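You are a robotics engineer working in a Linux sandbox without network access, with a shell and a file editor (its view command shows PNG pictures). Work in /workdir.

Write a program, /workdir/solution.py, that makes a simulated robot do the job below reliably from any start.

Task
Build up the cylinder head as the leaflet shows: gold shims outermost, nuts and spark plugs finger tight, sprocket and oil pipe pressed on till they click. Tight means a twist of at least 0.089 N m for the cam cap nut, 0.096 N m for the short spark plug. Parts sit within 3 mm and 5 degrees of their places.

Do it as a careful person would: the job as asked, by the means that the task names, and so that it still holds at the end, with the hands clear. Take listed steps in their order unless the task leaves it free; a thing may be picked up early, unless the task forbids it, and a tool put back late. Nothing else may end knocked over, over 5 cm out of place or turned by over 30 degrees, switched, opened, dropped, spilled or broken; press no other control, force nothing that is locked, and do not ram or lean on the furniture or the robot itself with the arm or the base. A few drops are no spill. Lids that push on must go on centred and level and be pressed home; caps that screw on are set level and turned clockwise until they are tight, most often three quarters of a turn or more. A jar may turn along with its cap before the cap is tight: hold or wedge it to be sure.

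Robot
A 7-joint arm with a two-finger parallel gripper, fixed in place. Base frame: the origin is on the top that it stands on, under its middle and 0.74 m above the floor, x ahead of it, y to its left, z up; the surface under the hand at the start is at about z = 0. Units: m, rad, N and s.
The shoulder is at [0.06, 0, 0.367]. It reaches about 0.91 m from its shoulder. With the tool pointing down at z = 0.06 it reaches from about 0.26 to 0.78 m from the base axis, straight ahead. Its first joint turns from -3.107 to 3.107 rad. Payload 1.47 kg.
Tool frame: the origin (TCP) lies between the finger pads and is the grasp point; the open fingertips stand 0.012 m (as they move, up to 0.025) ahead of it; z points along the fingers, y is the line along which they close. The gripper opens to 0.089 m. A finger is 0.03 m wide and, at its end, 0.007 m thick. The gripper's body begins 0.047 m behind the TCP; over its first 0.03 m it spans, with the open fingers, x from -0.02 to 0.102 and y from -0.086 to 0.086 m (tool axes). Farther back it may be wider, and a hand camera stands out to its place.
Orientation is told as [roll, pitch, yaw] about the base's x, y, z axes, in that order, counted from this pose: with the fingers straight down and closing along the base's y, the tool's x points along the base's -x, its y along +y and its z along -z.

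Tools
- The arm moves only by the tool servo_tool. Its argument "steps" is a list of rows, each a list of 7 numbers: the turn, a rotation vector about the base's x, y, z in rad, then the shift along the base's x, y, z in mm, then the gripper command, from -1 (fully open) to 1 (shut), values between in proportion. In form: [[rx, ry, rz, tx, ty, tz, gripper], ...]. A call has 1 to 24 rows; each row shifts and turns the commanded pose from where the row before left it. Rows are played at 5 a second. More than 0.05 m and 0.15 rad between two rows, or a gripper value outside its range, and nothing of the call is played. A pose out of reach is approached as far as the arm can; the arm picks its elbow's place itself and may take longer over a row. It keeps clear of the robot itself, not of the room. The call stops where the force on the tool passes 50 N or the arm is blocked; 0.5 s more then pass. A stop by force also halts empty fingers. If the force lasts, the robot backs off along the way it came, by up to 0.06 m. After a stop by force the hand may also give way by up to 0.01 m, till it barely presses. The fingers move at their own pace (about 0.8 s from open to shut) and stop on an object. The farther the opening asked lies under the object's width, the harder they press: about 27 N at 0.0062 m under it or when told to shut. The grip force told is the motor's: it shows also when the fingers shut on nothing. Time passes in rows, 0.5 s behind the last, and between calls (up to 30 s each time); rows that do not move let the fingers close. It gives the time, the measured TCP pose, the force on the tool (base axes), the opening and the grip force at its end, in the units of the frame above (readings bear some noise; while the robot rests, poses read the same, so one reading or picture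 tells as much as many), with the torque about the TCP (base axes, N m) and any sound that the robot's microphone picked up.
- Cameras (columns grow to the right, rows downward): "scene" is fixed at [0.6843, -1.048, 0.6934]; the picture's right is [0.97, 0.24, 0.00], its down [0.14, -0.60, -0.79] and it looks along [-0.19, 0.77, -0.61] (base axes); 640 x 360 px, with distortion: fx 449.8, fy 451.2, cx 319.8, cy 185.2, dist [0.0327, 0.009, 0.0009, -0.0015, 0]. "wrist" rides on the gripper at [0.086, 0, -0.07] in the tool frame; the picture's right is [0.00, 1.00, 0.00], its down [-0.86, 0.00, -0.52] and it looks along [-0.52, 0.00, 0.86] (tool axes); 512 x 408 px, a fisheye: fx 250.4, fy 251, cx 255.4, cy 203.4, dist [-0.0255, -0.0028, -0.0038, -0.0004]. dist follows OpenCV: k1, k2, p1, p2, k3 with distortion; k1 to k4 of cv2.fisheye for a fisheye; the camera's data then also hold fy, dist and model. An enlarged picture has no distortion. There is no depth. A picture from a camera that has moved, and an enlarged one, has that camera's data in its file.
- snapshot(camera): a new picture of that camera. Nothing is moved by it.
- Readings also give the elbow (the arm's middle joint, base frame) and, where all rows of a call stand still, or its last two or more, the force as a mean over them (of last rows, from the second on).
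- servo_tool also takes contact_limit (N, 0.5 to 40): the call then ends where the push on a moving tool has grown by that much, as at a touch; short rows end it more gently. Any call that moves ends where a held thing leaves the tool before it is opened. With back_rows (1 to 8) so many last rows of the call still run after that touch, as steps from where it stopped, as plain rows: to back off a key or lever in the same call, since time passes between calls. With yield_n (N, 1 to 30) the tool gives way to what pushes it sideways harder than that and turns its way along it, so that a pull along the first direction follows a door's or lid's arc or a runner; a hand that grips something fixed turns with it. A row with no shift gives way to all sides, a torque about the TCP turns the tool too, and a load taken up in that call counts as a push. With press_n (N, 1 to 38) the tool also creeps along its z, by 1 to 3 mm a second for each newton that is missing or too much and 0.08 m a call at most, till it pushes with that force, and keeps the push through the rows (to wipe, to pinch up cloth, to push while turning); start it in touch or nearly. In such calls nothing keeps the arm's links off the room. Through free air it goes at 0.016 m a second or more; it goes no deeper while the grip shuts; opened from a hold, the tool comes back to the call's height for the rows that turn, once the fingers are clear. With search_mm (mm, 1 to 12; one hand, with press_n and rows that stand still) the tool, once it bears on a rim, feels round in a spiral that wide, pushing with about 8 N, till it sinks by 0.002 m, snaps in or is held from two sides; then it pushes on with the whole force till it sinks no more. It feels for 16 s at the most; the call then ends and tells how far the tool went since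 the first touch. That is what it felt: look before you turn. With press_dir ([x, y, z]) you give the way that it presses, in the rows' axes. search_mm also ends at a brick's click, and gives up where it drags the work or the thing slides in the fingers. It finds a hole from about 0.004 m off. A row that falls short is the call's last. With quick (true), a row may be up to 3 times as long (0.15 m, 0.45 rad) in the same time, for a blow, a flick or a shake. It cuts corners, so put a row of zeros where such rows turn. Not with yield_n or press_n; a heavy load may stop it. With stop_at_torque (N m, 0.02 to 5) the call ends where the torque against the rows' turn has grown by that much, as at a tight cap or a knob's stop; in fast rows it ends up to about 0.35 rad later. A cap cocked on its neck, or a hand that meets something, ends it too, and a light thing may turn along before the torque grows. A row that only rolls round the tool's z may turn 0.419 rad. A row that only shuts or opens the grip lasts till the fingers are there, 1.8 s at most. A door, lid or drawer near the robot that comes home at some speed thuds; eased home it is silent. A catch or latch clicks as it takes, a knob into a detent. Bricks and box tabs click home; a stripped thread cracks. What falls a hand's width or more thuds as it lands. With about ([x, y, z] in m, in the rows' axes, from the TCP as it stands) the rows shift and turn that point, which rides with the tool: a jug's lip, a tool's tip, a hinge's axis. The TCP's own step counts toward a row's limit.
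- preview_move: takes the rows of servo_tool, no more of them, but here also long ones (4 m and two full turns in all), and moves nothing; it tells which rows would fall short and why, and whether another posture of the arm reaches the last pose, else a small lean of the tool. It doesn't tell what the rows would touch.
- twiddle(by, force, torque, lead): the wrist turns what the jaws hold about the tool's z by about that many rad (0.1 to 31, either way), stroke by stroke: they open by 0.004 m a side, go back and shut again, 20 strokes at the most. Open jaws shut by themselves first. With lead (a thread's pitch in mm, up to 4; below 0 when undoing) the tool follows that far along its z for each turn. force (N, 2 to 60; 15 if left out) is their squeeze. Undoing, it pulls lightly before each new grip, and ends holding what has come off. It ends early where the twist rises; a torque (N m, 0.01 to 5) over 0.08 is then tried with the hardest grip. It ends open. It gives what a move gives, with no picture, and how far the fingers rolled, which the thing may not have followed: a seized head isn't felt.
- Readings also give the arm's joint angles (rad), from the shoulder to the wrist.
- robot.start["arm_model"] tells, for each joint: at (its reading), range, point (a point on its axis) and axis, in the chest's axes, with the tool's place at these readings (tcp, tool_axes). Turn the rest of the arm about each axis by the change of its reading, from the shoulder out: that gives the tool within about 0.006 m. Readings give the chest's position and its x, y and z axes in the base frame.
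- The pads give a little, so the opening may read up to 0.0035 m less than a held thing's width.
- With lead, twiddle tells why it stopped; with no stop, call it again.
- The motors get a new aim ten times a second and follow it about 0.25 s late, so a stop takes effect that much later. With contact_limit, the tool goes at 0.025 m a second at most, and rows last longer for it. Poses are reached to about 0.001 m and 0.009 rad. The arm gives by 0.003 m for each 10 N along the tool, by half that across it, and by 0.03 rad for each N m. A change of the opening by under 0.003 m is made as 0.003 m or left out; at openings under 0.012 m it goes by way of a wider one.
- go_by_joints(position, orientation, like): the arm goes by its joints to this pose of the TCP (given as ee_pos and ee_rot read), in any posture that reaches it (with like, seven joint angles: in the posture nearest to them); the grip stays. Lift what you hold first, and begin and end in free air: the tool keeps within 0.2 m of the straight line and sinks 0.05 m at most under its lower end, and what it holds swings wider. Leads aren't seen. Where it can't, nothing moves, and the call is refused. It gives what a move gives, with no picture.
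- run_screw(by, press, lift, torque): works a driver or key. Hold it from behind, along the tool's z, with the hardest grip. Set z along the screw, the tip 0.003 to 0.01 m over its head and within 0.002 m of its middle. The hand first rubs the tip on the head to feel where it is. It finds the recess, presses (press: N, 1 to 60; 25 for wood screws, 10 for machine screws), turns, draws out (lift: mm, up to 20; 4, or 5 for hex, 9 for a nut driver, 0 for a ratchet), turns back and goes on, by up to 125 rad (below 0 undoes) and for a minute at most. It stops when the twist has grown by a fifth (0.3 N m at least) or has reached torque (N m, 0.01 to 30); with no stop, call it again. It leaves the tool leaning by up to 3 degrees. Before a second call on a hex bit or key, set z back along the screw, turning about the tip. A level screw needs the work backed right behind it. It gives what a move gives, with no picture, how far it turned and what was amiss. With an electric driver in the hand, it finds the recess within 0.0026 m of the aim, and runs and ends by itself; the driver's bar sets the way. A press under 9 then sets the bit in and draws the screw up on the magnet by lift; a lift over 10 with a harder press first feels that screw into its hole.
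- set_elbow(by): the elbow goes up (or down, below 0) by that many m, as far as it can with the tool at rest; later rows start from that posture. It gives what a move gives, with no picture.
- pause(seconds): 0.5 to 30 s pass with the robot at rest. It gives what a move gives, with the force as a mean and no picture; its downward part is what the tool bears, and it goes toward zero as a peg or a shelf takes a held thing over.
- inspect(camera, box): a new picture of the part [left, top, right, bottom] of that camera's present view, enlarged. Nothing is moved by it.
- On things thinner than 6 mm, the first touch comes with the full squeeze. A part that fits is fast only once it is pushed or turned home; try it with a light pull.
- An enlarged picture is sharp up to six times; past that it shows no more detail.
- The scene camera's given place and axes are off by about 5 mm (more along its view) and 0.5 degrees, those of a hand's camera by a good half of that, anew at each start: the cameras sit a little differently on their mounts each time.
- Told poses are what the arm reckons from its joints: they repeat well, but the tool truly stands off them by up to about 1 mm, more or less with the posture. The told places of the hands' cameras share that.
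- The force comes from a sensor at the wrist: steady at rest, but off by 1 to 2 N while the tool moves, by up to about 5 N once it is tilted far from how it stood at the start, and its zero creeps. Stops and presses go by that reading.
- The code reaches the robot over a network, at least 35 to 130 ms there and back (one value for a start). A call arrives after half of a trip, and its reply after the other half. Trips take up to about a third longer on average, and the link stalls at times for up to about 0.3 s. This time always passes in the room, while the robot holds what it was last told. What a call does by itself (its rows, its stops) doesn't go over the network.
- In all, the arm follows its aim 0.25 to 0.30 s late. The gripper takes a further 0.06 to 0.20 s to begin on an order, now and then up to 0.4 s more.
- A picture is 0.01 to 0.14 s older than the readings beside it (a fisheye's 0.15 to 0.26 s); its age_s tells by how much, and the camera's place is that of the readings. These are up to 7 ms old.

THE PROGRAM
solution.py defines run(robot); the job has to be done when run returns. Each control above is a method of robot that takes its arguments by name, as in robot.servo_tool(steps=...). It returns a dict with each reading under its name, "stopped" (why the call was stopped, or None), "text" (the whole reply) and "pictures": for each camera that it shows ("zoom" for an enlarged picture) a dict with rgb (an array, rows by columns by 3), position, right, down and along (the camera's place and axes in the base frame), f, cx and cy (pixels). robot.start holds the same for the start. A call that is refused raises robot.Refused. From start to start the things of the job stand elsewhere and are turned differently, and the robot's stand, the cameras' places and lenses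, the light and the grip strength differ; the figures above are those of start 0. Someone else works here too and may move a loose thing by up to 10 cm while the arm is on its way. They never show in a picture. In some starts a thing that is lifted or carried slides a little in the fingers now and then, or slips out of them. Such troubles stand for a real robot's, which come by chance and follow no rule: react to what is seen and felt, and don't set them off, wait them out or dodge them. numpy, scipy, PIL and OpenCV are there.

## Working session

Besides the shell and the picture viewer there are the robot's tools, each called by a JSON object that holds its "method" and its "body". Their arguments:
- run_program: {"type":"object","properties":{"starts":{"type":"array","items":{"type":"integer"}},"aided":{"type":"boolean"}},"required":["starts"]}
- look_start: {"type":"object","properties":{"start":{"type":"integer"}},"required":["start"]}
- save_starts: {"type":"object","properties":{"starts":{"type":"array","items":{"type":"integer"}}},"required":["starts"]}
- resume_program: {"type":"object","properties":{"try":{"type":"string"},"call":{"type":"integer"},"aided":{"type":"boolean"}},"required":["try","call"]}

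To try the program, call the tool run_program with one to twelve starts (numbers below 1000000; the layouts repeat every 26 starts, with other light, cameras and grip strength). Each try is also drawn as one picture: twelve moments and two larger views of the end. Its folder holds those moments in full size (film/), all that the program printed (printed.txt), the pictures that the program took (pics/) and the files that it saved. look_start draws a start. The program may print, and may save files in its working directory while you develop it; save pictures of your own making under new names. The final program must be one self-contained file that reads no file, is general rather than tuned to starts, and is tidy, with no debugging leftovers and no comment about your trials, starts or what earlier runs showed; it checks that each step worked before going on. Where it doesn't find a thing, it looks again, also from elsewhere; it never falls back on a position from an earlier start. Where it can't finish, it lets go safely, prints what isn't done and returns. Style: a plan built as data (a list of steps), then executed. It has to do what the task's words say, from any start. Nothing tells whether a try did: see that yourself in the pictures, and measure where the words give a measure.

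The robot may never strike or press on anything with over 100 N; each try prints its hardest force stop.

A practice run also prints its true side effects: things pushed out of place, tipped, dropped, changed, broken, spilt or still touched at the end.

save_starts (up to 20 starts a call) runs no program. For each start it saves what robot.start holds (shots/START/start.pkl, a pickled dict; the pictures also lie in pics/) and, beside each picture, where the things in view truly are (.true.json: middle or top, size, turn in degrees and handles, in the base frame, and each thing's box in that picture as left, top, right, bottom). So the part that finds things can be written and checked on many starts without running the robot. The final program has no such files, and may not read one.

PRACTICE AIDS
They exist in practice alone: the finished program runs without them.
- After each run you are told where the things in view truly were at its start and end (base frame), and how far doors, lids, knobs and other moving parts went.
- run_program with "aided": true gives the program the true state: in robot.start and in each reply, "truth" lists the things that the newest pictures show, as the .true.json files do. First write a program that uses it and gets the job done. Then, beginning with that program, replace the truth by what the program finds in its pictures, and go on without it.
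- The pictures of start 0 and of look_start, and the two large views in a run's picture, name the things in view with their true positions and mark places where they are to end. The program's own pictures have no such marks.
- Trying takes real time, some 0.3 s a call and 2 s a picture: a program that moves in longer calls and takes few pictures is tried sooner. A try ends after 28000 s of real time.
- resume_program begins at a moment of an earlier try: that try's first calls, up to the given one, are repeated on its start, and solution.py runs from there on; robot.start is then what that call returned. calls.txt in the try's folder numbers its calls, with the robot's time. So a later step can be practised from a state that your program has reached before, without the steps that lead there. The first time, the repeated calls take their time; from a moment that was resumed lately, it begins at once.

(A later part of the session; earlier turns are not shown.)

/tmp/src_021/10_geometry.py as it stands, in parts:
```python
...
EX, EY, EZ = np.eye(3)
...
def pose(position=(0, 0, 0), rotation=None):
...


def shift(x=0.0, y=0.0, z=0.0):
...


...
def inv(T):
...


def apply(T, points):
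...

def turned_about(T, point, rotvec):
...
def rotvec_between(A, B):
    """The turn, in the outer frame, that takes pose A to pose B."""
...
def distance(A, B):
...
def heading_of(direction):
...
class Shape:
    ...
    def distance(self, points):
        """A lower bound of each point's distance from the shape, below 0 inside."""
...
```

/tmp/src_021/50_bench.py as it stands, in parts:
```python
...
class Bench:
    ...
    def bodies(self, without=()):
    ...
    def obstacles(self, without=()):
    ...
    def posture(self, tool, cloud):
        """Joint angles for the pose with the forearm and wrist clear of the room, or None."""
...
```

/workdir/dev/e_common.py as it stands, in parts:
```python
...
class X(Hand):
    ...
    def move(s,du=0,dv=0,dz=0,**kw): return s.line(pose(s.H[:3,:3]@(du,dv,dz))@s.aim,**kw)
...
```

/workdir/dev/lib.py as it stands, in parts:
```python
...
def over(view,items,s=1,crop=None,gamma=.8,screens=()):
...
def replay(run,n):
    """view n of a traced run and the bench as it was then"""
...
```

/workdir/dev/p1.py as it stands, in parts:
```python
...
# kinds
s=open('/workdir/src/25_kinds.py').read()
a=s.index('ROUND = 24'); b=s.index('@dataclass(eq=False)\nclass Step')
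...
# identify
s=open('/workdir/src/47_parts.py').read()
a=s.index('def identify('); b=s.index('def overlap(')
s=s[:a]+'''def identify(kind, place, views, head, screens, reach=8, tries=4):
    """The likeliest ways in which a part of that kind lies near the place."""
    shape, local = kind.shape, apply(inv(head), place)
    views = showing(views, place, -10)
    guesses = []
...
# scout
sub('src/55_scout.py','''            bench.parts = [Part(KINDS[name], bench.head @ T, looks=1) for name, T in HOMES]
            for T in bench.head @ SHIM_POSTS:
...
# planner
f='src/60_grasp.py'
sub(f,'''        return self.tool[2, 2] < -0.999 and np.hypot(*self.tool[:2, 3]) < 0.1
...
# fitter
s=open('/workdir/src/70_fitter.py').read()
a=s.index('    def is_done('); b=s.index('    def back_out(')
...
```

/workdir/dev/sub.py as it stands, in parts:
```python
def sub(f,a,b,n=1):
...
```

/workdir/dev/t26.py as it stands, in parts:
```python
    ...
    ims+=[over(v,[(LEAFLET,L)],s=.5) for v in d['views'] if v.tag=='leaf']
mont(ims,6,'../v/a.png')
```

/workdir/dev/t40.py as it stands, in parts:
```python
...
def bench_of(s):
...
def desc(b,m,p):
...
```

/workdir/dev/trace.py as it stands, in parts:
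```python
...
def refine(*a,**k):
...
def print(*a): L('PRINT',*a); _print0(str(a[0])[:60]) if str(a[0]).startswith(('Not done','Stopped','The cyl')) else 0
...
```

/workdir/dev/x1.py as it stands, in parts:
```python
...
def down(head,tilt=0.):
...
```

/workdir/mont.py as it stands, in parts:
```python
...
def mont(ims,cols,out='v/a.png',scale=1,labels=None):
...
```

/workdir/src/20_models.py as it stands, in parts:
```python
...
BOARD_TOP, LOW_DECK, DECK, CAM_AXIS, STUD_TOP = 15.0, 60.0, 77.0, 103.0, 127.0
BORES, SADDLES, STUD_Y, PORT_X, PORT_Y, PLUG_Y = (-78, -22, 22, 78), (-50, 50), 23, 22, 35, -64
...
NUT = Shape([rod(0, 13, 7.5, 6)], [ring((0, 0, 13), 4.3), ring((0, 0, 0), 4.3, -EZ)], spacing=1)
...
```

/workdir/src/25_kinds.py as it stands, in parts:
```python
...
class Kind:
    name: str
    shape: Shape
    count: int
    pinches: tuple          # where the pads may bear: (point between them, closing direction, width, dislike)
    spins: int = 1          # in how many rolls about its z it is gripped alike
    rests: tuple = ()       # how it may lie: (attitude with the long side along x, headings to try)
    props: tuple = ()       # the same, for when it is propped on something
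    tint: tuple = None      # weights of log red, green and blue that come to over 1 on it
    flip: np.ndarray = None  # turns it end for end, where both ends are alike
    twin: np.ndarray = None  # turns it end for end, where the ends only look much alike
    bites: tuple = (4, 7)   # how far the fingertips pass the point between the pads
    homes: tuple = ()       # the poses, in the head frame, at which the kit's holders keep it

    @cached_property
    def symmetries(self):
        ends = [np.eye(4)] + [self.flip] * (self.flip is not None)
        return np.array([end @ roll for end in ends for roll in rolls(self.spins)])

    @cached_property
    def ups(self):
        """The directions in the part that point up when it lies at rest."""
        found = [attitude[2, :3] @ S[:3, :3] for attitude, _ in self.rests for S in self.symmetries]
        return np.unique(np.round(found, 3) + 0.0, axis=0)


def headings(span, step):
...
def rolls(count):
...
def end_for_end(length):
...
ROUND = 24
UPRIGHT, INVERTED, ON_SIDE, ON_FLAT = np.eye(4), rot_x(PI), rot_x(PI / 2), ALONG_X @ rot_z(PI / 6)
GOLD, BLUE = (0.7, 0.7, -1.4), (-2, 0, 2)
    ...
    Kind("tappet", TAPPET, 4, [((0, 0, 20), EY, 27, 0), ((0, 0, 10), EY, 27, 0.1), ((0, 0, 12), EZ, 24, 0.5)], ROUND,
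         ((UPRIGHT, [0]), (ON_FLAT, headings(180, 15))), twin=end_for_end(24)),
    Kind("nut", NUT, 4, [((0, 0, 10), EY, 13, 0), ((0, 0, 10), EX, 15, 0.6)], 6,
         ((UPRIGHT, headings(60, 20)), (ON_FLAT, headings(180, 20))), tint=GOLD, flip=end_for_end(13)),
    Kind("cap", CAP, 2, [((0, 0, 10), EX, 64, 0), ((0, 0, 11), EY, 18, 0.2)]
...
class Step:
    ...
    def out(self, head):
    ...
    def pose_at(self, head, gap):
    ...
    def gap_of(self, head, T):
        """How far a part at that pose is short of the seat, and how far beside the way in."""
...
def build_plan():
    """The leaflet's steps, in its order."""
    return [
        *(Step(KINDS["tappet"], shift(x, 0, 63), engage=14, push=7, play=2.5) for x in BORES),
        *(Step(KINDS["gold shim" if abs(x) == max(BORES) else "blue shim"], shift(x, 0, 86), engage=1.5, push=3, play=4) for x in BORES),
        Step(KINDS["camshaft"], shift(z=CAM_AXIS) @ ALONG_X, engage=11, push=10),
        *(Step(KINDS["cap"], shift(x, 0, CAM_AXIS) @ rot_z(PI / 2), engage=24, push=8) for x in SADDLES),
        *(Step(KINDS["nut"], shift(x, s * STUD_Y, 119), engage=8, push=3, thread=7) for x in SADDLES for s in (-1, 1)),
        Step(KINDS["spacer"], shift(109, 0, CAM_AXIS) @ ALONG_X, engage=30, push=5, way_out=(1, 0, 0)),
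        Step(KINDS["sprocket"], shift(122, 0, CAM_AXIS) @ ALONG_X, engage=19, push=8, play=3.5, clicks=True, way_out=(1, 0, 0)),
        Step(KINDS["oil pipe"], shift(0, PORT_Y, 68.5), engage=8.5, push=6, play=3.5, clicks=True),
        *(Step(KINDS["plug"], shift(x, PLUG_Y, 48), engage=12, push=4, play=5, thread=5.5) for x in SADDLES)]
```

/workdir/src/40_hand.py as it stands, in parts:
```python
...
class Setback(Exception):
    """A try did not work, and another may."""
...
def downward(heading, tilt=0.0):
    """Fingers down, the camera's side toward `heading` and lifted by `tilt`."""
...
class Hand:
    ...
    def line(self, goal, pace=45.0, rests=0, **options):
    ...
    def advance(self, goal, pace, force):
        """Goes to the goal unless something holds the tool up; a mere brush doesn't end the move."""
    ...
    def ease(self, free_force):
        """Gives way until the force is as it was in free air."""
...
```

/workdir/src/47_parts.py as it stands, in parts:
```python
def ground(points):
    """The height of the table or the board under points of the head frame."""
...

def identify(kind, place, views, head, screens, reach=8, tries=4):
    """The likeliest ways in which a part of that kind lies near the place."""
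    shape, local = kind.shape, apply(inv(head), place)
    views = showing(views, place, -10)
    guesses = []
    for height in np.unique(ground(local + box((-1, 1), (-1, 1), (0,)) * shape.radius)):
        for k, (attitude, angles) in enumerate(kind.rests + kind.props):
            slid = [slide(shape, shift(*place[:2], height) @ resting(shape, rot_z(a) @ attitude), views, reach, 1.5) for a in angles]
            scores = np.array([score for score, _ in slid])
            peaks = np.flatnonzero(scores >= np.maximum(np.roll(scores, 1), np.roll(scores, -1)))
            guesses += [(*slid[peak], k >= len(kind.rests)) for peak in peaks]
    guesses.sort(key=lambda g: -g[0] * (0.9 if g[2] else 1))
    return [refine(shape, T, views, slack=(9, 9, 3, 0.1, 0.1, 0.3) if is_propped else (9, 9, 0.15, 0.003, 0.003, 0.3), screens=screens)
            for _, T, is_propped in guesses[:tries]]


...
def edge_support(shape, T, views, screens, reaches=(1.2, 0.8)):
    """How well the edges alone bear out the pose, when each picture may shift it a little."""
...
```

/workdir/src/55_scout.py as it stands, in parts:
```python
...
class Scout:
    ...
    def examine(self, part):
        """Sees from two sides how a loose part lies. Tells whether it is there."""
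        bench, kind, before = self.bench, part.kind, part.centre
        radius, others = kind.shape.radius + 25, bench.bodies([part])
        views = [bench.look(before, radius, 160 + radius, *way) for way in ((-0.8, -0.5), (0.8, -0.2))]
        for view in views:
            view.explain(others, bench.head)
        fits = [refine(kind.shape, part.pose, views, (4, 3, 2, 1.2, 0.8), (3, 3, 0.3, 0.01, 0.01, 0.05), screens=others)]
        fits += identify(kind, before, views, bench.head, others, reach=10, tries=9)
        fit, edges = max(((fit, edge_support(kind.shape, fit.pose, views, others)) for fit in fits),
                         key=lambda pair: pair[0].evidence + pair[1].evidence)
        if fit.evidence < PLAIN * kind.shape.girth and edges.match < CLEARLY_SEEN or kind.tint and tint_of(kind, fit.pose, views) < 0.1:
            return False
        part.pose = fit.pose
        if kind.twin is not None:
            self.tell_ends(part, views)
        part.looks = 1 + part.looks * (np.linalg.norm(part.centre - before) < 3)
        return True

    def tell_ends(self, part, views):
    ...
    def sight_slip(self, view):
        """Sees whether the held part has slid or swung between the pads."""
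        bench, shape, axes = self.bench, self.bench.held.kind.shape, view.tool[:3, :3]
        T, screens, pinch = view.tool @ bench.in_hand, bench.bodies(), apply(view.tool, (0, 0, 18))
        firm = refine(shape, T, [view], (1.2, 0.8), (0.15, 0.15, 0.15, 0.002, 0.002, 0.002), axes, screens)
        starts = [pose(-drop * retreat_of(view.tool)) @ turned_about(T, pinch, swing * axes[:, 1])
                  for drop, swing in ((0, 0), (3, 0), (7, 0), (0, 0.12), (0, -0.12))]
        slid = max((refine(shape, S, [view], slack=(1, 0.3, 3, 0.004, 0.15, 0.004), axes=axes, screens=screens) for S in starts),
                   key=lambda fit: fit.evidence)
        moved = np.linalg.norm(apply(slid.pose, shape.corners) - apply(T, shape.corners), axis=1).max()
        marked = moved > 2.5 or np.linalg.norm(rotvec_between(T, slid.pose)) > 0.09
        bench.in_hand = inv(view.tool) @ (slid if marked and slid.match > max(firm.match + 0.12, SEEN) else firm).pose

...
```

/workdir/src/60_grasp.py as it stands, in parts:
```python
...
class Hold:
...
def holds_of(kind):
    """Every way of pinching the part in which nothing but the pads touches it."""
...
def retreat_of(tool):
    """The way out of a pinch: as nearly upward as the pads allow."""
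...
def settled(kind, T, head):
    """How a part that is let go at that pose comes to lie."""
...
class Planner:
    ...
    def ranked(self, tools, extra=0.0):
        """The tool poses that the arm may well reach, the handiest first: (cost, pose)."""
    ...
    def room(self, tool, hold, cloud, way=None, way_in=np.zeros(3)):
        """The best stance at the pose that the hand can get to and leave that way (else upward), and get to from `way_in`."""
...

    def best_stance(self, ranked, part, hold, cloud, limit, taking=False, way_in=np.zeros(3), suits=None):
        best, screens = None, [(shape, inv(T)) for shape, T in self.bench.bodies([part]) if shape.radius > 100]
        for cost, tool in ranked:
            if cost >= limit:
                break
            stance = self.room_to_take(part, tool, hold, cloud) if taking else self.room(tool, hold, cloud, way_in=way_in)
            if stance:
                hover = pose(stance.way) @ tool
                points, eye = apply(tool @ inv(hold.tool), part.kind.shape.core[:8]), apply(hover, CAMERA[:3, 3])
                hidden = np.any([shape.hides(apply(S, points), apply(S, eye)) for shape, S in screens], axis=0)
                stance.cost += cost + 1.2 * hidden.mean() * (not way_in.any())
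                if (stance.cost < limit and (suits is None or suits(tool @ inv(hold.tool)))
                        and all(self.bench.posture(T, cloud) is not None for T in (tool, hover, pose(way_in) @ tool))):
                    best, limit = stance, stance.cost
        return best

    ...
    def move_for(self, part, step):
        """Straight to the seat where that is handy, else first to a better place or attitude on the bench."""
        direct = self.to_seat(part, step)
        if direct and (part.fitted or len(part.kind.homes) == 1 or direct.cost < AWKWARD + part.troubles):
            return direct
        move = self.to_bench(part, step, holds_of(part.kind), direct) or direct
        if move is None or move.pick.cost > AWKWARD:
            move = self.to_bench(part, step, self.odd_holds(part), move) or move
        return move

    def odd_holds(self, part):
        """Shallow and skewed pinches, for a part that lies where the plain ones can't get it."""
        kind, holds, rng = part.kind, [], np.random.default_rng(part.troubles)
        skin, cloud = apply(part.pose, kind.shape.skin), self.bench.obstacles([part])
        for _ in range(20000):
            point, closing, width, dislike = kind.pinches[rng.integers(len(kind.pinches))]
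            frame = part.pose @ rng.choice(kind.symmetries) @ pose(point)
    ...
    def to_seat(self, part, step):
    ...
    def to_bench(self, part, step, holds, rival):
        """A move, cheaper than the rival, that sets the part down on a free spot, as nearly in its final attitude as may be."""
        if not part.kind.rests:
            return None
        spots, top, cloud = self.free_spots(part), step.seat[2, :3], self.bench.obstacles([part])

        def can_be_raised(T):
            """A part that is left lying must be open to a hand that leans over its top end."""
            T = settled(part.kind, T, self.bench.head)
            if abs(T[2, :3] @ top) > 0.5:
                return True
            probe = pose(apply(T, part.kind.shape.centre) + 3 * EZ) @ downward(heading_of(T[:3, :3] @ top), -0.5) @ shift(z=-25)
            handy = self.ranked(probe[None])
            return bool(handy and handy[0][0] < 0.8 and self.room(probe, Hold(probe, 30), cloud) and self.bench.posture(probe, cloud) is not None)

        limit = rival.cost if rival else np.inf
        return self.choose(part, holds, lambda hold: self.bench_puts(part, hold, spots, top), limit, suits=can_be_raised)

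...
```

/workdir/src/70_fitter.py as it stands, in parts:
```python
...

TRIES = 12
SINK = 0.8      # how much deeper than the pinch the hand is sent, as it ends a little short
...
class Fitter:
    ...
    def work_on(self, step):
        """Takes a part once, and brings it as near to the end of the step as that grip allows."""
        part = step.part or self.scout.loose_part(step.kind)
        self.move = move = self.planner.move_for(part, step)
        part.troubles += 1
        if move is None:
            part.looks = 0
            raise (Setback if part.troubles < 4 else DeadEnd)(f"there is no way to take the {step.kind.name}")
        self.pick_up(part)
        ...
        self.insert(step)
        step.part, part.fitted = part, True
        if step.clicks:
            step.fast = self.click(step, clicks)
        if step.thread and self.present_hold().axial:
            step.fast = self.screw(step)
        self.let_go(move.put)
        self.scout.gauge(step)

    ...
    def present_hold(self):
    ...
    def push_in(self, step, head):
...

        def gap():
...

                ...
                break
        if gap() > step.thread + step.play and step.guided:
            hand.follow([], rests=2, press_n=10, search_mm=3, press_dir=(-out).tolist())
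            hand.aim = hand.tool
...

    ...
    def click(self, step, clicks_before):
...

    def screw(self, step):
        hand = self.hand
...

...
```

```bash
cd /workdir; for s in 4 9 12; do echo == $s; awk '/PLAN spacer/{f=1} /PLAN plug/{f=0} f' runs/022_start$s/log.txt | grep "gauge\|click\|push\|heard" | cut -c1-190; done; echo; grep -h -A9 "PLAN nut.* seat" runs/02[01]*/log.txt | grep "push" | cut -c1-70 | awk '{printf "%s/%s ", $5,$7}'
```

```text
== 4
 188.6   push True gap -0.8 aside 0.3 F (0.8,0.6,0.2)
 191.1   gauge views 1 best 0.92 head 0.86 gap -1.1 aside 0.1  TRUE-est(1.0,-0.4,-1.0) t90
 218.1    said ['heard: snap'] at (115.5,0.5,117.1) F (3.7,-1.7,-1.6) w54.8
 219.1   push True gap -1.0 aside 0.7 F (2.8,-0.4,-0.3)
 219.1   click True gap -1.0
 221.3   gauge views 1 best 0.93 head 0.76 gap -1.0 aside 0.0 
 240.9   push True gap 1.8 aside 1.0 F (-0.4,0.4,1.0)
 250.2    said ['heard: snap'] at (-7.1,34.2,129.4) F (-5.3,6.8,19.4) w12.7
 253.4   click True gap -3.0
 255.6   gauge views 1 best 0.77 head 0.86 gap 2.0 aside 0.1 
== 9
 245.9   push True gap -0.7 aside 0.4 F (2.8,0.2,-0.5)
 248.2   gauge views 1 best 0.72 head 0.62 gap -0.2 aside 0.0  TRUE-est(-1.0,-0.6,-1.0) t90
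 265.2    said ['heard: snap'] at (118.9,-0.1,116.6) F (4.0,-0.8,-2.2) w54.8
 266.3   push True gap -1.1 aside 0.3 F (0.1,0.4,-0.1)
 266.3   click True gap -1.4
 268.3   gauge views 1 best 0.92 head 0.62 gap -0.7 aside 0.0 
 288.9   push True gap 0.6 aside 0.4 F (-0.7,0.0,0.7)
 292.8    said ['heard: snap'] at (0.1,35.0,135.4) F (-7.6,6.8,18.9) w12.8
 296.1   click True gap -0.7
 298.2   gauge views 1 best 0.75 head 0.90 gap 1.7 aside 0.1 
== 12
 188.1   push True gap -0.8 aside 0.4 F (2.4,-0.3,-1.5)
 190.3   gauge views 1 best 0.82 head 0.64 gap -0.2 aside 0.0  TRUE-est(-0.8,0.6,-1.0) t90
 208.2    said ['heard: snap'] at (118.3,-0.2,116.0) F (2.4,1.3,-1.7) w54.8
 208.2   push True gap -0.8 aside 0.2 F (2.4,1.3,-1.7)
 208.2   click True gap -1.0
 210.6   gauge views 1 best 0.91 head 0.62 gap -0.8 aside 0.1 
 233.2   push True gap 1.6 aside 0.7 F (-0.9,0.8,0.9)
 242.0    said ['heard: snap'] at (-6.1,33.9,127.8) F (-5.0,6.4,20.9) w12.7
 245.5   click True gap -3.5
 247.9   gauge views 1 best 0.77 head 0.86 gap 1.5 aside 0.0 

7.0/0.7 6.9/0.7 7.5/0.4 6.8/0.4 7.5/0.2 6.1/0.7 7.1/0.3 6.6/0.5 7.4/0.6 7.4/0.1 7.9/0.5 7.8/0.6 
```

```bash
cd /workdir; grep -H -B2 -A1 "since the first touch" runs/0{18,19,20,21,22}*/log.txt | cut -c6-230 | sed 's/log.txt//' | grep -v "^$" | head -60
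```

```text
021_start0/- 249.5    said ['stopped in row 5: TOUCH'] at (77.4,-0.6,115.1) F (1.8,0.4,0.1) w26.8
021_start0/- 250.6    said ['stopped in row 3: TOUCH'] at (77.3,-0.6,115.3) F (0.9,0.8,0.7) w26.8
021_start0/: 253.5    said ['the tool went since the first touch: [-0.0004, 0.0, -0.01]', 'stopped in row 2: it sank and bears again, or is held from two sides; the commanded pose is now the measured one'] at (78.1,-0.
021_start0/- 253.5   push True gap -0.7 aside 0.9 F (0.1,-0.3,0.9)
021_start1/-  94.6    said ['stopped in row 5: TOUCH'] at (-78.3,0.2,114.3) F (0.5,0.3,0.0) w26.8
021_start1/-  95.7    said ['stopped in row 3: TOUCH'] at (-78.3,0.2,114.2) F (0.7,0.3,0.3) w26.8
021_start1/:  98.7    said ['the tool went since the first touch: [-0.0006, 0.0003, -0.0101]', 'stopped in row 2: it sank and bears again, or is held from two sides; the commanded pose is now the measured one'] at (-78
021_start1/-  98.7   push True gap -0.3 aside 0.6 F (0.2,-0.7,1.2)
021_start4/- 295.9   seat 0.61/0.82 slid (0.3,0.0,0.3) dhand(0.0,0.0,0.0) (-0.0,-0.0,-0.0) head 0.78 (1.6,-1.6,-0.4) off (-0.0,0.4,5.0)  TRUE-est(-1.4,-1.7,4.4) t8
021_start4/- 298.4    said ['stopped in row 3: TOUCH'] at (27.0,-1.4,115.9) F (-0.2,0.4,1.2) w22.1
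021_start4/: 315.6    said ['the tool went since the first touch: [-0.0082, -0.0006, -0.0015]'] at (26.6,6.3,113.9) F (0.0,0.7,7.2) w22.1
021_start4/- 316.6   push True gap 3.1 aside 7.4 F (0.1,0.4,4.3)
022_start9/- 560.0   seat 0.46/0.51 slid (-2.4,0.0,2.1) dhand(0.0,-0.0,0.0) (-0.0,0.0,0.0) head 0.75 (-0.7,-0.9,0.3) off (-0.6,1.0,15.4) 
022_start9/- 562.5    said ['stopped in row 3: TOUCH'] at (38.0,-76.4,121.3) F (-0.4,1.9,0.6) w11.2
022_start9/: 578.6    said ['the tool went since the first touch: [0.0026, -0.0038, -0.0102]', 'stopped in row 2: the held thing left the tool; the commanded pose is now the measured one'] at (35.0,-79.2,110.9) F (-0.5
022_start9/- 578.6   push None gap 3.1 aside 4.1 F (-0.5,1.9,0.1)
```

```bash
cd /workdir/dev; cat > t60.py <<'E'
from lib import *
import time
run='022_start9'
v,b=replay(run,89); shape=b.held.kind.shape; axes=v.tool[:3,:3]; T=v.tool@b.in_hand; pinch=apply(v.tool,(0,0,18)); scr=b.bodies()
res=[]
for sw in (-.36,-.24,-.12,0,.12,.24,.36):
  for drop in (0,3):
    S=pose(-drop*retreat_of(v.tool))@turned_about(T,pinch,sw*axes[:,1])
    f=refine(shape,S,[v],slack=(1,.3,3,.004,.15,.004),axes=axes,screens=scr); res.append(f)
    print(sw,drop,'%.2f %.0f len %.0f'%(f.match,f.evidence,f.length),axes.T@(apply(f.pose,shape.centre)-apply(T,shape.centre)),np.degrees(axes.T@rotvec_between(T,f.pose)))
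res.sort(key=lambda f:-f.evidence)
c=apply(T,shape.centre)
ims=[over(v,[(shape,f.pose)],crop=(c,25,400)) for f in res[:3]]+[over(v,[],crop=(c,25,400))]
for n in (85,86):
    v,b=replay(run,n); v2,b2=replay(run,87); p=[p for p in b2.parts if p.kind.name=='plug' and not p.fitted][0]
    ims.append(over(v,[(shape,p.pose)],crop=(p.centre,45,400)))
mont(ims,3,'../v/a.png')
E
python3 t60.py
```

```text
-0.36 0 0.26 -11 len 117 [-2.56  0.05 -5.55] [  0.01 -21.33   0.02]
-0.36 3 0.41 0 len 120 [-5.33 -0.01 -4.41] [  0.   -20.1    0.01]
-0.24 0 0.57 12 len 106 [-1.6  -0.01 -1.52] [ 0.01 -9.62  0.02]
-0.24 3 0.50 8 len 113 [-4.02  0.05  0.67] [  0.02 -10.4    0.04]
-0.12 0 0.44 3 len 101 [-0.87  0.02 -1.45] [ 0.   -8.31  0.01]
-0.12 3 0.42 1 len 107 [-3.75  0.02 -0.53] [ 0.01 -8.28  0.03]
0 0 0.43 2 len 97 [ 0.07 -0.    1.18] [-0.01  0.47 -0.01]
0 3 0.39 -1 len 98 [-2.74 -0.01  0.91] [ 0.   -1.43 -0.  ]
0.12 0 0.50 6 len 100 [ 1.04  0.   -0.53] [-0.    4.96  0.  ]
0.12 3 0.46 4 len 104 [-1.52 -0.01  1.7 ] [-0.    4.67 -0.  ]
0.24 0 0.35 -4 len 130 [ 2.78 -0.03  3.15] [ 0.   14.79  0.  ]
0.24 3 0.35 -5 len 143 [-0.09 -0.03  4.4 ] [-0.01 14.67 -0.01]
0.36 0 0.25 -14 len 140 [3.66 0.01 3.17] [ 0.   20.01  0.  ]
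0.36 3 0.26 -13 len 139 [1.26 0.11 5.21] [ 0.01 19.84  0.01]
```

View /workdir/v/a.png

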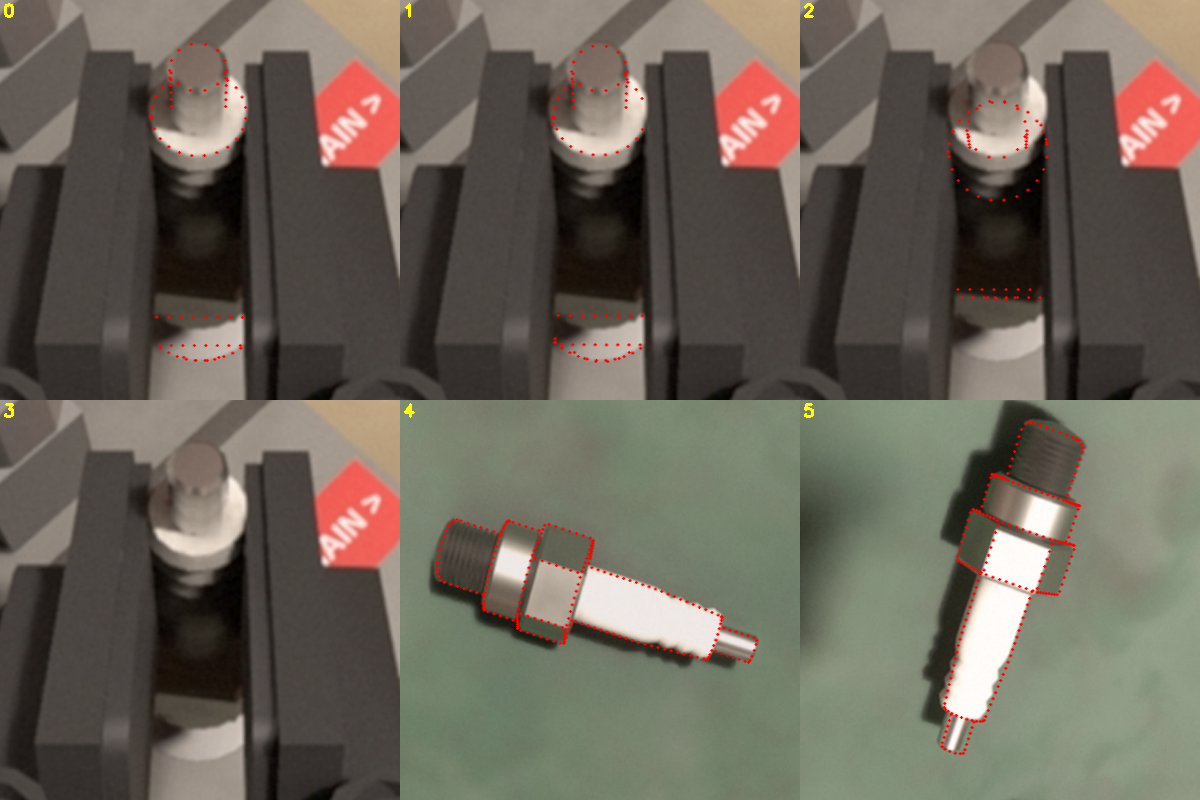

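```bash
cd /workdir/dev; cat sub.py; cat > p2.py <<'E'
from sub import sub
# kinds
sub('src/25_kinds.py','''    twin: np.ndarray = None  # turns it end for end, where the ends only look much alike
''','''    twin: np.ndarray = None  # turns it end for end, where the ends only look alike
    hollow: bool = False    # open at the top end only, which tells it from its twin
''')
sub('src/25_kinds.py','twin=end_for_end(24)),','twin=end_for_end(24), hollow=True),')
sub('src/25_kinds.py','''    Kind("nut", NUT, 4, [((0, 0, 10), EY, 13, 0), ((0, 0, 10), EX, 15, 0.6)], 6,
         ((UPRIGHT, headings(60, 20)), (ON_FLAT, headings(180, 20))), tint=GOLD, flip=end_for_end(13)),''',
'''    Kind("nut", NUT, 4, [((0, 0, z), *across) for z in (10, 3) for across in ((EY, 13, 0), (EX, 15, 0.6))], 6,
         ((UPRIGHT, headings(60, 20)), (ON_FLAT, headings(180, 20))), tint=GOLD, twin=end_for_end(13)),''')
sub('src/25_kinds.py','shift(109, 0, CAM_AXIS)','shift(108.5, 0, CAM_AXIS)')
sub('src/25_kinds.py','shift(122, 0, CAM_AXIS)','shift(121.5, 0, CAM_AXIS)')
sub('src/25_kinds.py','shift(0, PORT_Y, 68.5), engage=8.5,','shift(0, PORT_Y, 69.5), engage=7.5,')
sub('src/25_kinds.py','shift(x, PLUG_Y, 48), engage=12, push=4, play=5, thread=5.5)','shift(x, PLUG_Y, 48.7), engage=11.3, push=4, play=4.2, thread=5)')
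# propped poses need a prop
sub('src/47_parts.py','''def identify(kind,''','''def is_stable(kind, T, head, bodies):
    """Whether a part at that pose lies flat, or else has the board's edge or another thing to lean on."""
    points = apply(T, kind.shape.skin)
    return (np.abs(kind.ups @ T[2, :3]).max() > 0.9994 or np.ptp(ground(apply(inv(head), points))) > 0
            or any(shape.distance(apply(inv(S), points)).min() < 3 for shape, S in bodies))


def identify(kind,''')
sub('src/55_scout.py','''        fit, edges = max(((fit, edge_support(kind.shape, fit.pose, views, others)) for fit in fits),
                         key=lambda pair: pair[0].evidence + pair[1].evidence)
''','''        fit, edges = max(((fit, edge_support(kind.shape, fit.pose, views, others)) for fit in fits), key=merit)
''')
sub('src/55_scout.py','''        radius, others = kind.shape.radius + 25, bench.bodies([part])
''','''        radius, others = kind.shape.radius + 25, bench.bodies([part])

        def merit(fits):
            return sum(fit.evidence for fit in fits) - 0.3 * kind.shape.girth * (not is_stable(kind, fits[0].pose, bench.head, others))

''')
sub('src/55_scout.py','''        part.pose = fit.pose
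        if kind.twin is not None:
            self.tell_ends(part, views)
''','''        turned = kind.twin is not None and fit.pose[:3, 2] @ part.pose[:3, 2] < -0.5
        part.pose = fit.pose @ kind.twin if turned else fit.pose
        if kind.hollow:
            self.tell_ends(part, views)
''')
sub('src/55_scout.py','(0, 0.12), (0, -0.12))]','(0, 0.12), (0, -0.12), (0, 0.25), (0, -0.25))]')
# fitter
sub('src/70_fitter.py','TRIES = 12','TRIES = 16')
sub('src/70_fitter.py','''        step.part, part.fitted = part, True
        if step.clicks:
            step.fast = self.click(step, clicks)
        if step.thread and self.present_hold().axial:
            step.fast = self.screw(step)
''','''        to_screw = step.thread and self.present_hold().axial
        if to_screw:
            self.check_thread(step)
        step.part, part.fitted = part, True
        if step.clicks:
            step.fast = self.click(step, clicks)
        if to_screw:
            step.fast = self.screw(step)
''')
sub('src/70_fitter.py','''    def screw(self, step):''','''    def check_thread(self, step):
        """A part that sits on its thread can't be slid along it; a nut that can is upside down."""
        hand, bench, part = self.hand, self.bench, self.bench.held
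        start, free_force = hand.tool, hand.force
        way = step.out(bench.head) * (-5 if step.gap_of(bench.head, start @ bench.in_hand)[0] > 4.5 else 5)
        hand.advance(pose(way) @ start, 1, 4)
        if distance(hand.tool, start) < 3.3:
            hand.ease(free_force)
            return
        if part.kind.twin is not None:
            part.pose, bench.in_hand = part.pose @ part.kind.twin, bench.in_hand @ part.kind.twin
        step.part, part.fitted = None, False
        raise Setback("it does not catch the thread")

    def screw(self, step):''')
sub('src/70_fitter.py','''        if gap() > step.thread + step.play and step.guided:
''','''        if gap() > step.thread + step.play and step.guided and (self.present_hold().axial or not step.thread):
''')
# planner
sub('src/60_grasp.py','''            move = self.to_bench(part, step, self.odd_holds(part), move) or move
        return move
''','''            move = self.to_bench(part, step, self.odd_holds(part), move) or move
        return direct if direct and move is not direct and self.cost_after(move, part, step) > direct.cost - 0.5 else move

    def cost_after(self, move, part, step):
        """What the move to the seat would cost from where that move sets the part down."""
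        before, part.pose = part.pose, settled(part.kind, move.put.tool @ move.in_hand, self.bench.head)
        onward, part.pose = self.to_seat(part, step), before
        return onward.cost if onward else np.inf
''')
sub('src/60_grasp.py','''way_in=np.zeros(3), suits=None):''','''way_in=np.zeros(3), dislike=lambda T: 0):''')
sub('src/60_grasp.py','''                if (stance.cost < limit and (suits is None or suits(tool @ inv(hold.tool)))
                        and all(self.bench.posture(T, cloud) is not None for T in (tool, hover, pose(way_in) @ tool))):
''','''                stance.cost += stance.cost < limit and dislike(tool @ inv(hold.tool))
                if stance.cost < limit and all(self.bench.posture(T, cloud) is not None for T in (tool, hover, pose(way_in) @ tool)):
''')
sub('src/60_grasp.py','''        def can_be_raised(T):
            """A part that is left lying must be open to a hand that leans over its top end."""
            T = settled(part.kind, T, self.bench.head)
            if abs(T[2, :3] @ top) > 0.5:
                return True
            probe = pose(apply(T, part.kind.shape.centre) + 3 * EZ) @ downward(heading_of(T[:3, :3] @ top), -0.5) @ shift(z=-25)
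            handy = self.ranked(probe[None])
            return bool(handy and handy[0][0] < 0.8 and self.room(probe, Hold(probe, 30), cloud) and self.bench.posture(probe, cloud) is not None)
''','''        def is_open(T, side, lean):
            probe = pose(apply(T, part.kind.shape.centre) + 3 * EZ) @ downward(heading_of(side * T[:3, :3] @ top), lean) @ shift(z=-25)
            handy = self.ranked(probe[None])
            return handy and handy[0][0] < 0.6 + 0.7 * abs(lean) and self.room(probe, Hold(probe, 20), cloud) and self.bench.posture(probe, cloud) is not None

        def dislike(T):
            """A part that is left lying should be open to a hand that leans over its top end, camera down or up."""
            T = settled(part.kind, T, self.bench.head)
            if abs(T[2, :3] @ top) > 0.5:
                return 0
            return (0 if is_open(T, -1, 0.85) else 0.4) if is_open(T, 1, -0.5) else np.inf
''')
sub('src/60_grasp.py','limit, suits=can_be_raised)','limit, dislike=dislike)')
E
python3 p2.py; cd ..; ./build.sh; cat dev/t44.py; cat dev/t40.py
```

```text
def sub(f,a,b,n=1):
    f='/workdir/'+f; s=open(f).read(); assert a in s,(f,a); open(f,'w').write(s.replace(a,b) if n==0 else s.replace(a,b,n))
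1986 solution.py
from t41 import *
CASES=[(1,'nut',(-351,58)),(6,'nut',(-286,182)),(7,'nut',(-351,92)),(4,'plug',(260,-115)),(11,'tappet',(-70,203)),(6,'cap',(-386,133)),(12,'plug',(276,-115))]
for s,n,uv in CASES:
    b,p=prepared(s,n,uv); pl=Planner(b); step=[t for t in build_plan() if t.kind is p.kind][0]; out=[]; t=time.time()
    for k in range(4):
        m=pl.move_for(p,step)
        if m is None: out.append('NONE'); break
        out.append(('' if m.to_seat else 'down ')+desc(b,m,p)+' pick%.1f skew%.0f %.0fs'%(m.pick.cost,m.hold.skew,time.time()-t)); t=time.time()
        if m.to_seat: break
        p.pose=settled(p.kind,m.put.tool@inv(m.hold.tool),b.head); p.troubles+=1; out[-1]+=' z%.0f'%p.pose[2,2]
    print(s,n,' | '.join(out),flush=True)
# offline planner test: whole plan on the surveyed layouts
from t20 import *
class FakeHand: pass
def bench_of(s):
    d=survey(s); H=d['head']; st=pickle.load(open(f'/workdir/shots/{s%26}/start.pkl','rb'))
    h=FakeHand(); h.arm=Kinematics(st); h.opening=40; h.aim=shift(400,0,300)@downward(0)
    b=Bench(h); b.head=H; b.leaflet=np.load(f'/workdir/v/leaf{s}.npy')
    b.parts=[Part(KINDS[n],H@T) for n,T in HOMES]+[Part(SHIMS[k%2],H@T) for k,T in enumerate(SHIM_POSTS)]+[Part(KINDS[n],T) for n,T in pickle.load(open(f'/workdir/v/parts{s}.pkl','rb'))]
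    return b
def lean(T): return '%d/%d'%(np.degrees(np.arctan2(T[2,0],-T[2,2])),np.degrees(np.arcsin(T[2,1])))
def desc(b,m,p):
    return 'c%.1f w%d %s>%s'%(m.cost,m.hold.width,lean(m.pick.tool),lean(m.put.tool))
if __name__=='__main__':
  for s in map(int,sys.argv[1:]):
    b=bench_of(s); pl=Planner(b); T0=time.time(); line=[]
    for step in build_plan():
        loose=sorted([p for p in b.parts if p.kind is step.kind and not p.fitted],key=lambda p:-abs(p.pose[2,2]))
        if not loose: print(s,step,'missing'); continue
        p=loose[0]; z0=p.pose[2,2]; where='(%d,%d)'%tuple(apply(inv(b.head),p.centre)[:2]); out=[]; t=time.time()
        for k in range(4):
            m=pl.move_for(p,step)
            if m is None: out.append('NONE'); break
            out.append(('' if m.to_seat else 'down ')+desc(b,m,p))
            if m.to_seat: break
            p.pose=settled(p.kind,m.put.tool@inv(m.hold.tool),b.head); p.troubles+=1; out[-1]+=' z%.0f'%p.pose[2,2]
        if m and step.thread and step.stands:
            p.pose=step.pose_at(b.head,step.thread); p.fitted=True
            if pl.move_for(p,step) is None: out.append('NOSCREW')
        if len(out)>1 or m is None or m.cost>2.6 or time.time()-t>15: line.append('%s%s z%.0f %.0fs '%(step.kind.name,where,z0,time.time()-t)+' | '.join(out))
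        p.pose=step.pose_at(b.head,0); p.fitted=True
    print(s,'%.0fs'%(time.time()-T0),'\n    '.join(line),flush=True)
```

```bash
cd /workdir/dev; cat > p3.py <<'E'
from sub import sub
sub('src/70_fitter.py','''        way = step.out(bench.head) * (-5 if step.gap_of(bench.head, start @ bench.in_hand)[0] > 4.5 else 5)
        hand.advance(pose(way) @ start, 1, 4)
        if distance(hand.tool, start) < 3.3:
''','''        is_deep = step.gap_of(bench.head, start @ bench.in_hand)[0] < step.thread - 2.5
        hand.line(pose(step.out(bench.head) * (5 if is_deep else -5)) @ hand.aim, 1, rests=1, contact_limit=4.5)
        if distance(hand.tool, start) < 3.5:
''')
E
python3 p3.py
cat > t61.py <<'E'
from t41 import *
# inverted nuts, and plugs at both seats
def chain(b,p,step,n=5):
    pl=Planner(b); out=[]; t=time.time()
    for k in range(n):
        m=pl.move_for(p,step)
        if m is None: out.append('NONE'); break
        out.append(('' if m.to_seat else 'down ')+desc(b,m,p)+' %.0fs'%(time.time()-t)); t=time.time()
        if m.to_seat: break
        p.pose=settled(p.kind,m.put.tool@inv(m.hold.tool),b.head); p.troubles+=1; out[-1]+=' z%.0f'%p.pose[2,2]
    return ' | '.join(out)
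for s in map(int,sys.argv[1:]):
    b=bench_of(s); plan=build_plan()
    for i,step in enumerate(plan):
        loose=sorted([p for p in b.parts if p.kind is step.kind and not p.fitted],key=lambda p:-abs(p.pose[2,2]))
        if not loose: continue
        p=loose[0]; where='(%d,%d)'%tuple(apply(inv(b.head),p.centre)[:2])
        if i==14:
            if p.pose[2,2]>.9: p.pose=p.pose@p.kind.twin
            print(s,'nut',where,'z%.0f'%p.pose[2,2],chain(b,p,step),flush=True)
        if i>=18: print(s,'plug',where,chain(b,p,step),flush=True)
        p.pose=step.pose_at(b.head,0); p.fitted=True
E
cat par.sh; ls ../v/parts*.pkl | tr '\n' ' '; (timeout 550 python3 t61.py 0 4 6 9 > /tmp/a.txt 2>&1 &) ; timeout 550 python3 t61.py 1 7 12 13 > /tmp/b.txt 2>&1; sleep 5; cat /tmp/a.txt /tmp/b.txt
```

```text
#!/bin/sh
export OMP_NUM_THREADS=1 OPENBLAS_NUM_THREADS=1
python3 $1 0 1 3 4 5 6 7 13 18 > /tmp/a.txt 2>&1 & python3 $1 8 9 10 11 12 15 24 20 34 > /tmp/b.txt 2>&1; wait; cat /tmp/a.txt /tmp/b.txt
../v/parts0.pkl ../v/parts1.pkl ../v/parts10.pkl ../v/parts11.pkl ../v/parts12.pkl ../v/parts13.pkl ../v/parts15.pkl ../v/parts18.pkl ../v/parts20.pkl ../v/parts24.pkl ../v/parts3.pkl ../v/parts34.pkl ../v/parts4.pkl ../v/parts5.pkl ../v/parts6.pkl ../v/parts7.pkl ../v/parts8.pkl ../v/parts9.pkl 0 nut (-38,98) z-1 NONE
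0 plug (342,-10) c1.5 w12 -31/0>59/0 1s
0 plug (199,139) down c1.2 w12 0/0>0/0 7s z0 | c1.5 w12 -30/0>59/0 0s
4 nut (-257,32) z-1 down c10.2 w15 -9/0>59/0 18s z-0 | down c3.9 w15 0/0>61/0 2s z1 | c0.1 w13 0/0>0/0 0s
4 plug (164,93) down c1.2 w12 2/0>0/0 7s z0 | c1.5 w12 -30/0>59/0 0s
4 plug (260,-115) down c5.3 w13 27/0>17/0 5s z-0 | down c1.2 w12 0/0>0/0 8s z0 | c1.9 w10 -30/0>59/0 0s
6 plug (286,-107) down c3.3 w13 4/0>0/0 8s z0 | c1.5 w12 -30/0>59/0 0s
6 plug (-27,-144) down c2.6 w12 0/-14>0/0 8s z0 | c1.5 w12 -30/0>59/0 0s
9 nut (-190,-112) z-1 down c10.1 w15 50/0>-12/0 14s z0 | down c4.3 w15 0/0>61/0 3s z1 | c0.1 w13 0/0>0/0 0s
9 plug (262,144) c3.2 w10 -30/-13>59/0 9s
9 plug (366,-76) down c3.8 w12 39/0>29/0 3s z0 | c2.1 w12 -30/0>59/0 0s
1 nut (-351,58) z-0 down c9.1 w15 20/0>19/0 22s z-0 | down c4.1 w15 0/0>61/0 2s z1 | c0.0 w13 0/0>0/0 0s
1 plug (305,-142) down c2.6 w74 0/-4>0/0 12s z0 | down c1.3 w12 0/0>0/0 9s z-0 | down c1.2 w12 0/0>0/0 9s z-0 | c5.1 w10 -30/0>59/0 0s
1 plug (189,-125) c1.5 w12 -29/0>59/0 0s
7 nut (-351,92) z-0 down c9.1 w15 19/0>20/0 26s z0 | down c3.9 w15 0/0>61/0 5s z1 | c0.1 w13 0/0>0/0 0s
7 plug (193,-13) c2.2 w10 -27/0>59/0 0s
7 plug (151,-69) c2.5 w10 -29/0>59/0 1s
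12 nut (-323,44) z-1 down c10.2 w15 50/0>-12/0 18s z-0 | down c4.0 w15 0/0>61/0 2s z1 | c0.1 w13 0/0>0/0 0s
12 plug (286,120) down c4.2 w74 -3/8>0/0 12s z0 | c1.6 w12 -30/0>59/0 0s
12 plug (276,-115) down c3.2 w74 27/0>-2/0 19s z0 | c2.0 w12 -30/0>59/0 0s
13 plug (136,49) down c3.3 w13 1/14>0/0 10s z0 | c1.5 w12 -30/0>59/0 0s
13 plug (182,-7) c3.4 w10 -31/0>59/0 8s
```

```bash
cd /workdir/dev; cat > p4.py <<'E'
from sub import sub
sub('src/25_kinds.py','''        found = [attitude[2, :3] @ S[:3, :3] for attitude, _ in self.rests for S in self.symmetries]
''','''        found = [attitude[2, :3] @ S[:3, :3] for attitude, _ in self.rests for S in self.symmetries] + [-EZ] * (self.twin is not None)
''')
sub('src/47_parts.py','np.abs(kind.ups @ T[2, :3]).max()','(kind.ups @ T[2, :3]).max()')
E
python3 p4.py
cat > t62.py <<'E'
from t61 import *
E
sed -i 's/^for s in map(int,sys.argv\[1:\]):/for s in map(int,sys.argv[1:] if __name__=="__main__" else []):/' t61.py
cat >> t62.py <<'E'
for s in map(int,sys.argv[1:]):
    b=bench_of(s); plan=build_plan()
    for i,step in enumerate(plan):
        loose=sorted([p for p in b.parts if p.kind is step.kind and not p.fitted],key=lambda p:-abs(p.pose[2,2]))
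        if not loose: continue
        p=loose[0]
        if i>=18:
            pl=Planner(b); cloud=b.obstacles([p]); res={}
            seats=step.pose_at(b.head,step.thread+step.play-1.5)@rolls(ROUND)
            for h in holds_of(p.kind):
                T=seats[0]@h.tool; l=np.degrees(np.arctan2(T[2,0],-T[2,2]))
                if abs(T[2,1])<.1 and (-36<l<-26 or 54<l<63):
                    st=pl.best_stance(pl.ranked(seats@h.tool),p,h,cloud,np.inf,way_in=step.out(b.head)*step.standoff)
                    k=(round(l),h.width)
                    if st and st.cost+h.cost<res.get(k,(9,))[0]: res[k]=(round(st.cost+h.cost,1),st.opening)
            print(s,i,{k:(float(v[0]),v[1]) for k,v in res.items()},flush=True)
        p.pose=step.pose_at(b.head,0); p.fitted=True
E
timeout 550 python3 t62.py 1 4 9 12 24 18 7 8 15 20 5
```

```text
1 18 {(-30, 12): (0.5, 22.0), (60, 12): (1.0, 22.0), (-30, 10.6): (0.9, 20.6), (60, 10.6): (1.5, 20.6), (-30, 23): (1.5, 33.0), (60, 23): (2.0, 33.0)}
1 19 {(-30, 12): (0.4, 22.0), (60, 12): (1.0, 22.0), (-30, 10.6): (0.8, 20.6), (60, 10.6): (1.5, 20.6), (-30, 23): (1.4, 33.0), (60, 23): (2.1, 33.0)}
4 18 {(-30, 12): (0.5, 22.0), (60, 12): (1.0, 22.0), (-30, 10.6): (0.9, 20.6), (60, 10.6): (1.4, 20.6), (-30, 23): (1.5, 33.0), (60, 23): (2.1, 33.0)}
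4 19 {(-30, 12): (0.5, 22.0), (60, 12): (1.4, 22.0), (-30, 10.6): (0.9, 20.6), (60, 10.6): (1.5, 20.6), (-30, 23): (1.6, 33.0)}
9 18 {(-30, 12): (0.4, 22.0), (60, 12): (1.0, 22.0), (-30, 10.6): (0.8, 20.6), (60, 10.6): (1.4, 20.6), (-30, 23): (1.4, 33.0), (60, 23): (2.1, 33.0)}
9 19 {(-30, 12): (0.5, 22.0), (60, 12): (1.0, 22.0), (-30, 10.6): (0.9, 20.6), (60, 10.6): (1.5, 20.6), (-30, 23): (1.5, 33.0), (60, 23): (2.2, 33.0)}
12 18 {(-30, 12): (0.4, 22.0), (60, 12): (1.0, 22.0), (-30, 10.6): (0.8, 20.6), (60, 10.6): (1.4, 20.6), (-30, 23): (1.4, 33.0), (60, 23): (2.1, 33.0)}
12 19 {(-30, 12): (0.5, 22.0), (60, 12): (1.1, 22.0), (-30, 10.6): (0.9, 20.6), (60, 10.6): (1.5, 20.6), (-30, 23): (1.5, 33.0), (60, 23): (2.4, 31.0)}
24 18 {(-30, 12): (0.5, 22.0), (60, 12): (1.0, 22.0), (-30, 10.6): (0.9, 20.6), (60, 10.6): (1.5, 20.6), (-30, 23): (1.5, 33.0), (60, 23): (2.1, 33.0)}
24 19 {(-30, 12): (0.4, 22.0), (60, 12): (1.1, 22.0), (-30, 10.6): (0.8, 20.6), (60, 10.6): (1.5, 20.6), (-30, 23): (1.4, 33.0), (60, 23): (2.3, 31.0)}
18 18 {(-30, 12): (0.5, 22.0), (60, 12): (1.0, 22.0), (-30, 10.6): (0.9, 20.6), (60, 10.6): (1.4, 20.6), (-30, 23): (1.5, 33.0), (60, 23): (2.0, 33.0)}
18 19 {(-30, 12): (0.4, 22.0), (60, 12): (1.0, 22.0), (-30, 10.6): (0.8, 20.6), (60, 10.6): (1.4, 20.6), (-30, 23): (1.4, 33.0), (60, 23): (2.0, 33.0)}
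7 18 {(-30, 12): (0.5, 22.0), (60, 12): (1.0, 22.0), (-30, 10.6): (0.9, 20.6), (60, 10.6): (1.5, 20.6), (-30, 23): (1.5, 33.0), (60, 23): (2.0, 33.0)}
7 19 {(-30, 12): (0.4, 22.0), (60, 12): (1.0, 22.0), (-30, 10.6): (0.8, 20.6), (60, 10.6): (1.4, 20.6), (-30, 23): (1.4, 33.0), (60, 23): (2.1, 33.0)}
8 18 {(-30, 12): (0.5, 22.0), (60, 12): (1.0, 22.0), (-30, 10.6): (0.9, 20.6), (60, 10.6): (1.5, 20.6), (-30, 23): (1.5, 33.0), (60, 23): (2.1, 33.0)}
8 19 {(-30, 12): (0.4, 22.0), (60, 12): (1.0, 22.0), (-30, 10.6): (0.8, 20.6), (60, 10.6): (1.5, 20.6), (-30, 23): (1.4, 33.0), (60, 23): (2.1, 33.0)}
15 18 {(-30, 12): (0.5, 22.0), (60, 12): (1.0, 22.0), (-30, 10.6): (0.9, 20.6), (60, 10.6): (1.4, 20.6), (-30, 23): (1.5, 33.0), (60, 23): (2.0, 33.0)}
15 19 {(-30, 12): (0.5, 22.0), (60, 12): (1.0, 22.0), (-30, 10.6): (0.9, 20.6), (60, 10.6): (1.4, 20.6), (-30, 23): (1.5, 33.0), (60, 23): (2.3, 31.0)}
20 18 {(-30, 12): (0.4, 22.0), (60, 12): (1.0, 22.0), (-30, 10.6): (0.8, 20.6), (60, 10.6): (1.4, 20.6), (-30, 23): (1.4, 33.0), (60, 23): (2.1, 33.0)}
20 19 {(-30, 12): (0.5, 22.0), (60, 12): (1.0, 22.0), (-30, 10.6): (0.9, 20.6), (60, 10.6): (1.5, 20.6), (-30, 23): (1.5, 33.0), (60, 23): (2.3, 31.0)}
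5 18 {(-30, 12): (0.5, 22.0), (60, 12): (1.0, 22.0), (-30, 10.6): (0.9, 20.6), (60, 10.6): (1.4, 20.6), (-30, 23): (1.6, 33.0), (60, 23): (2.1, 33.0)}
```

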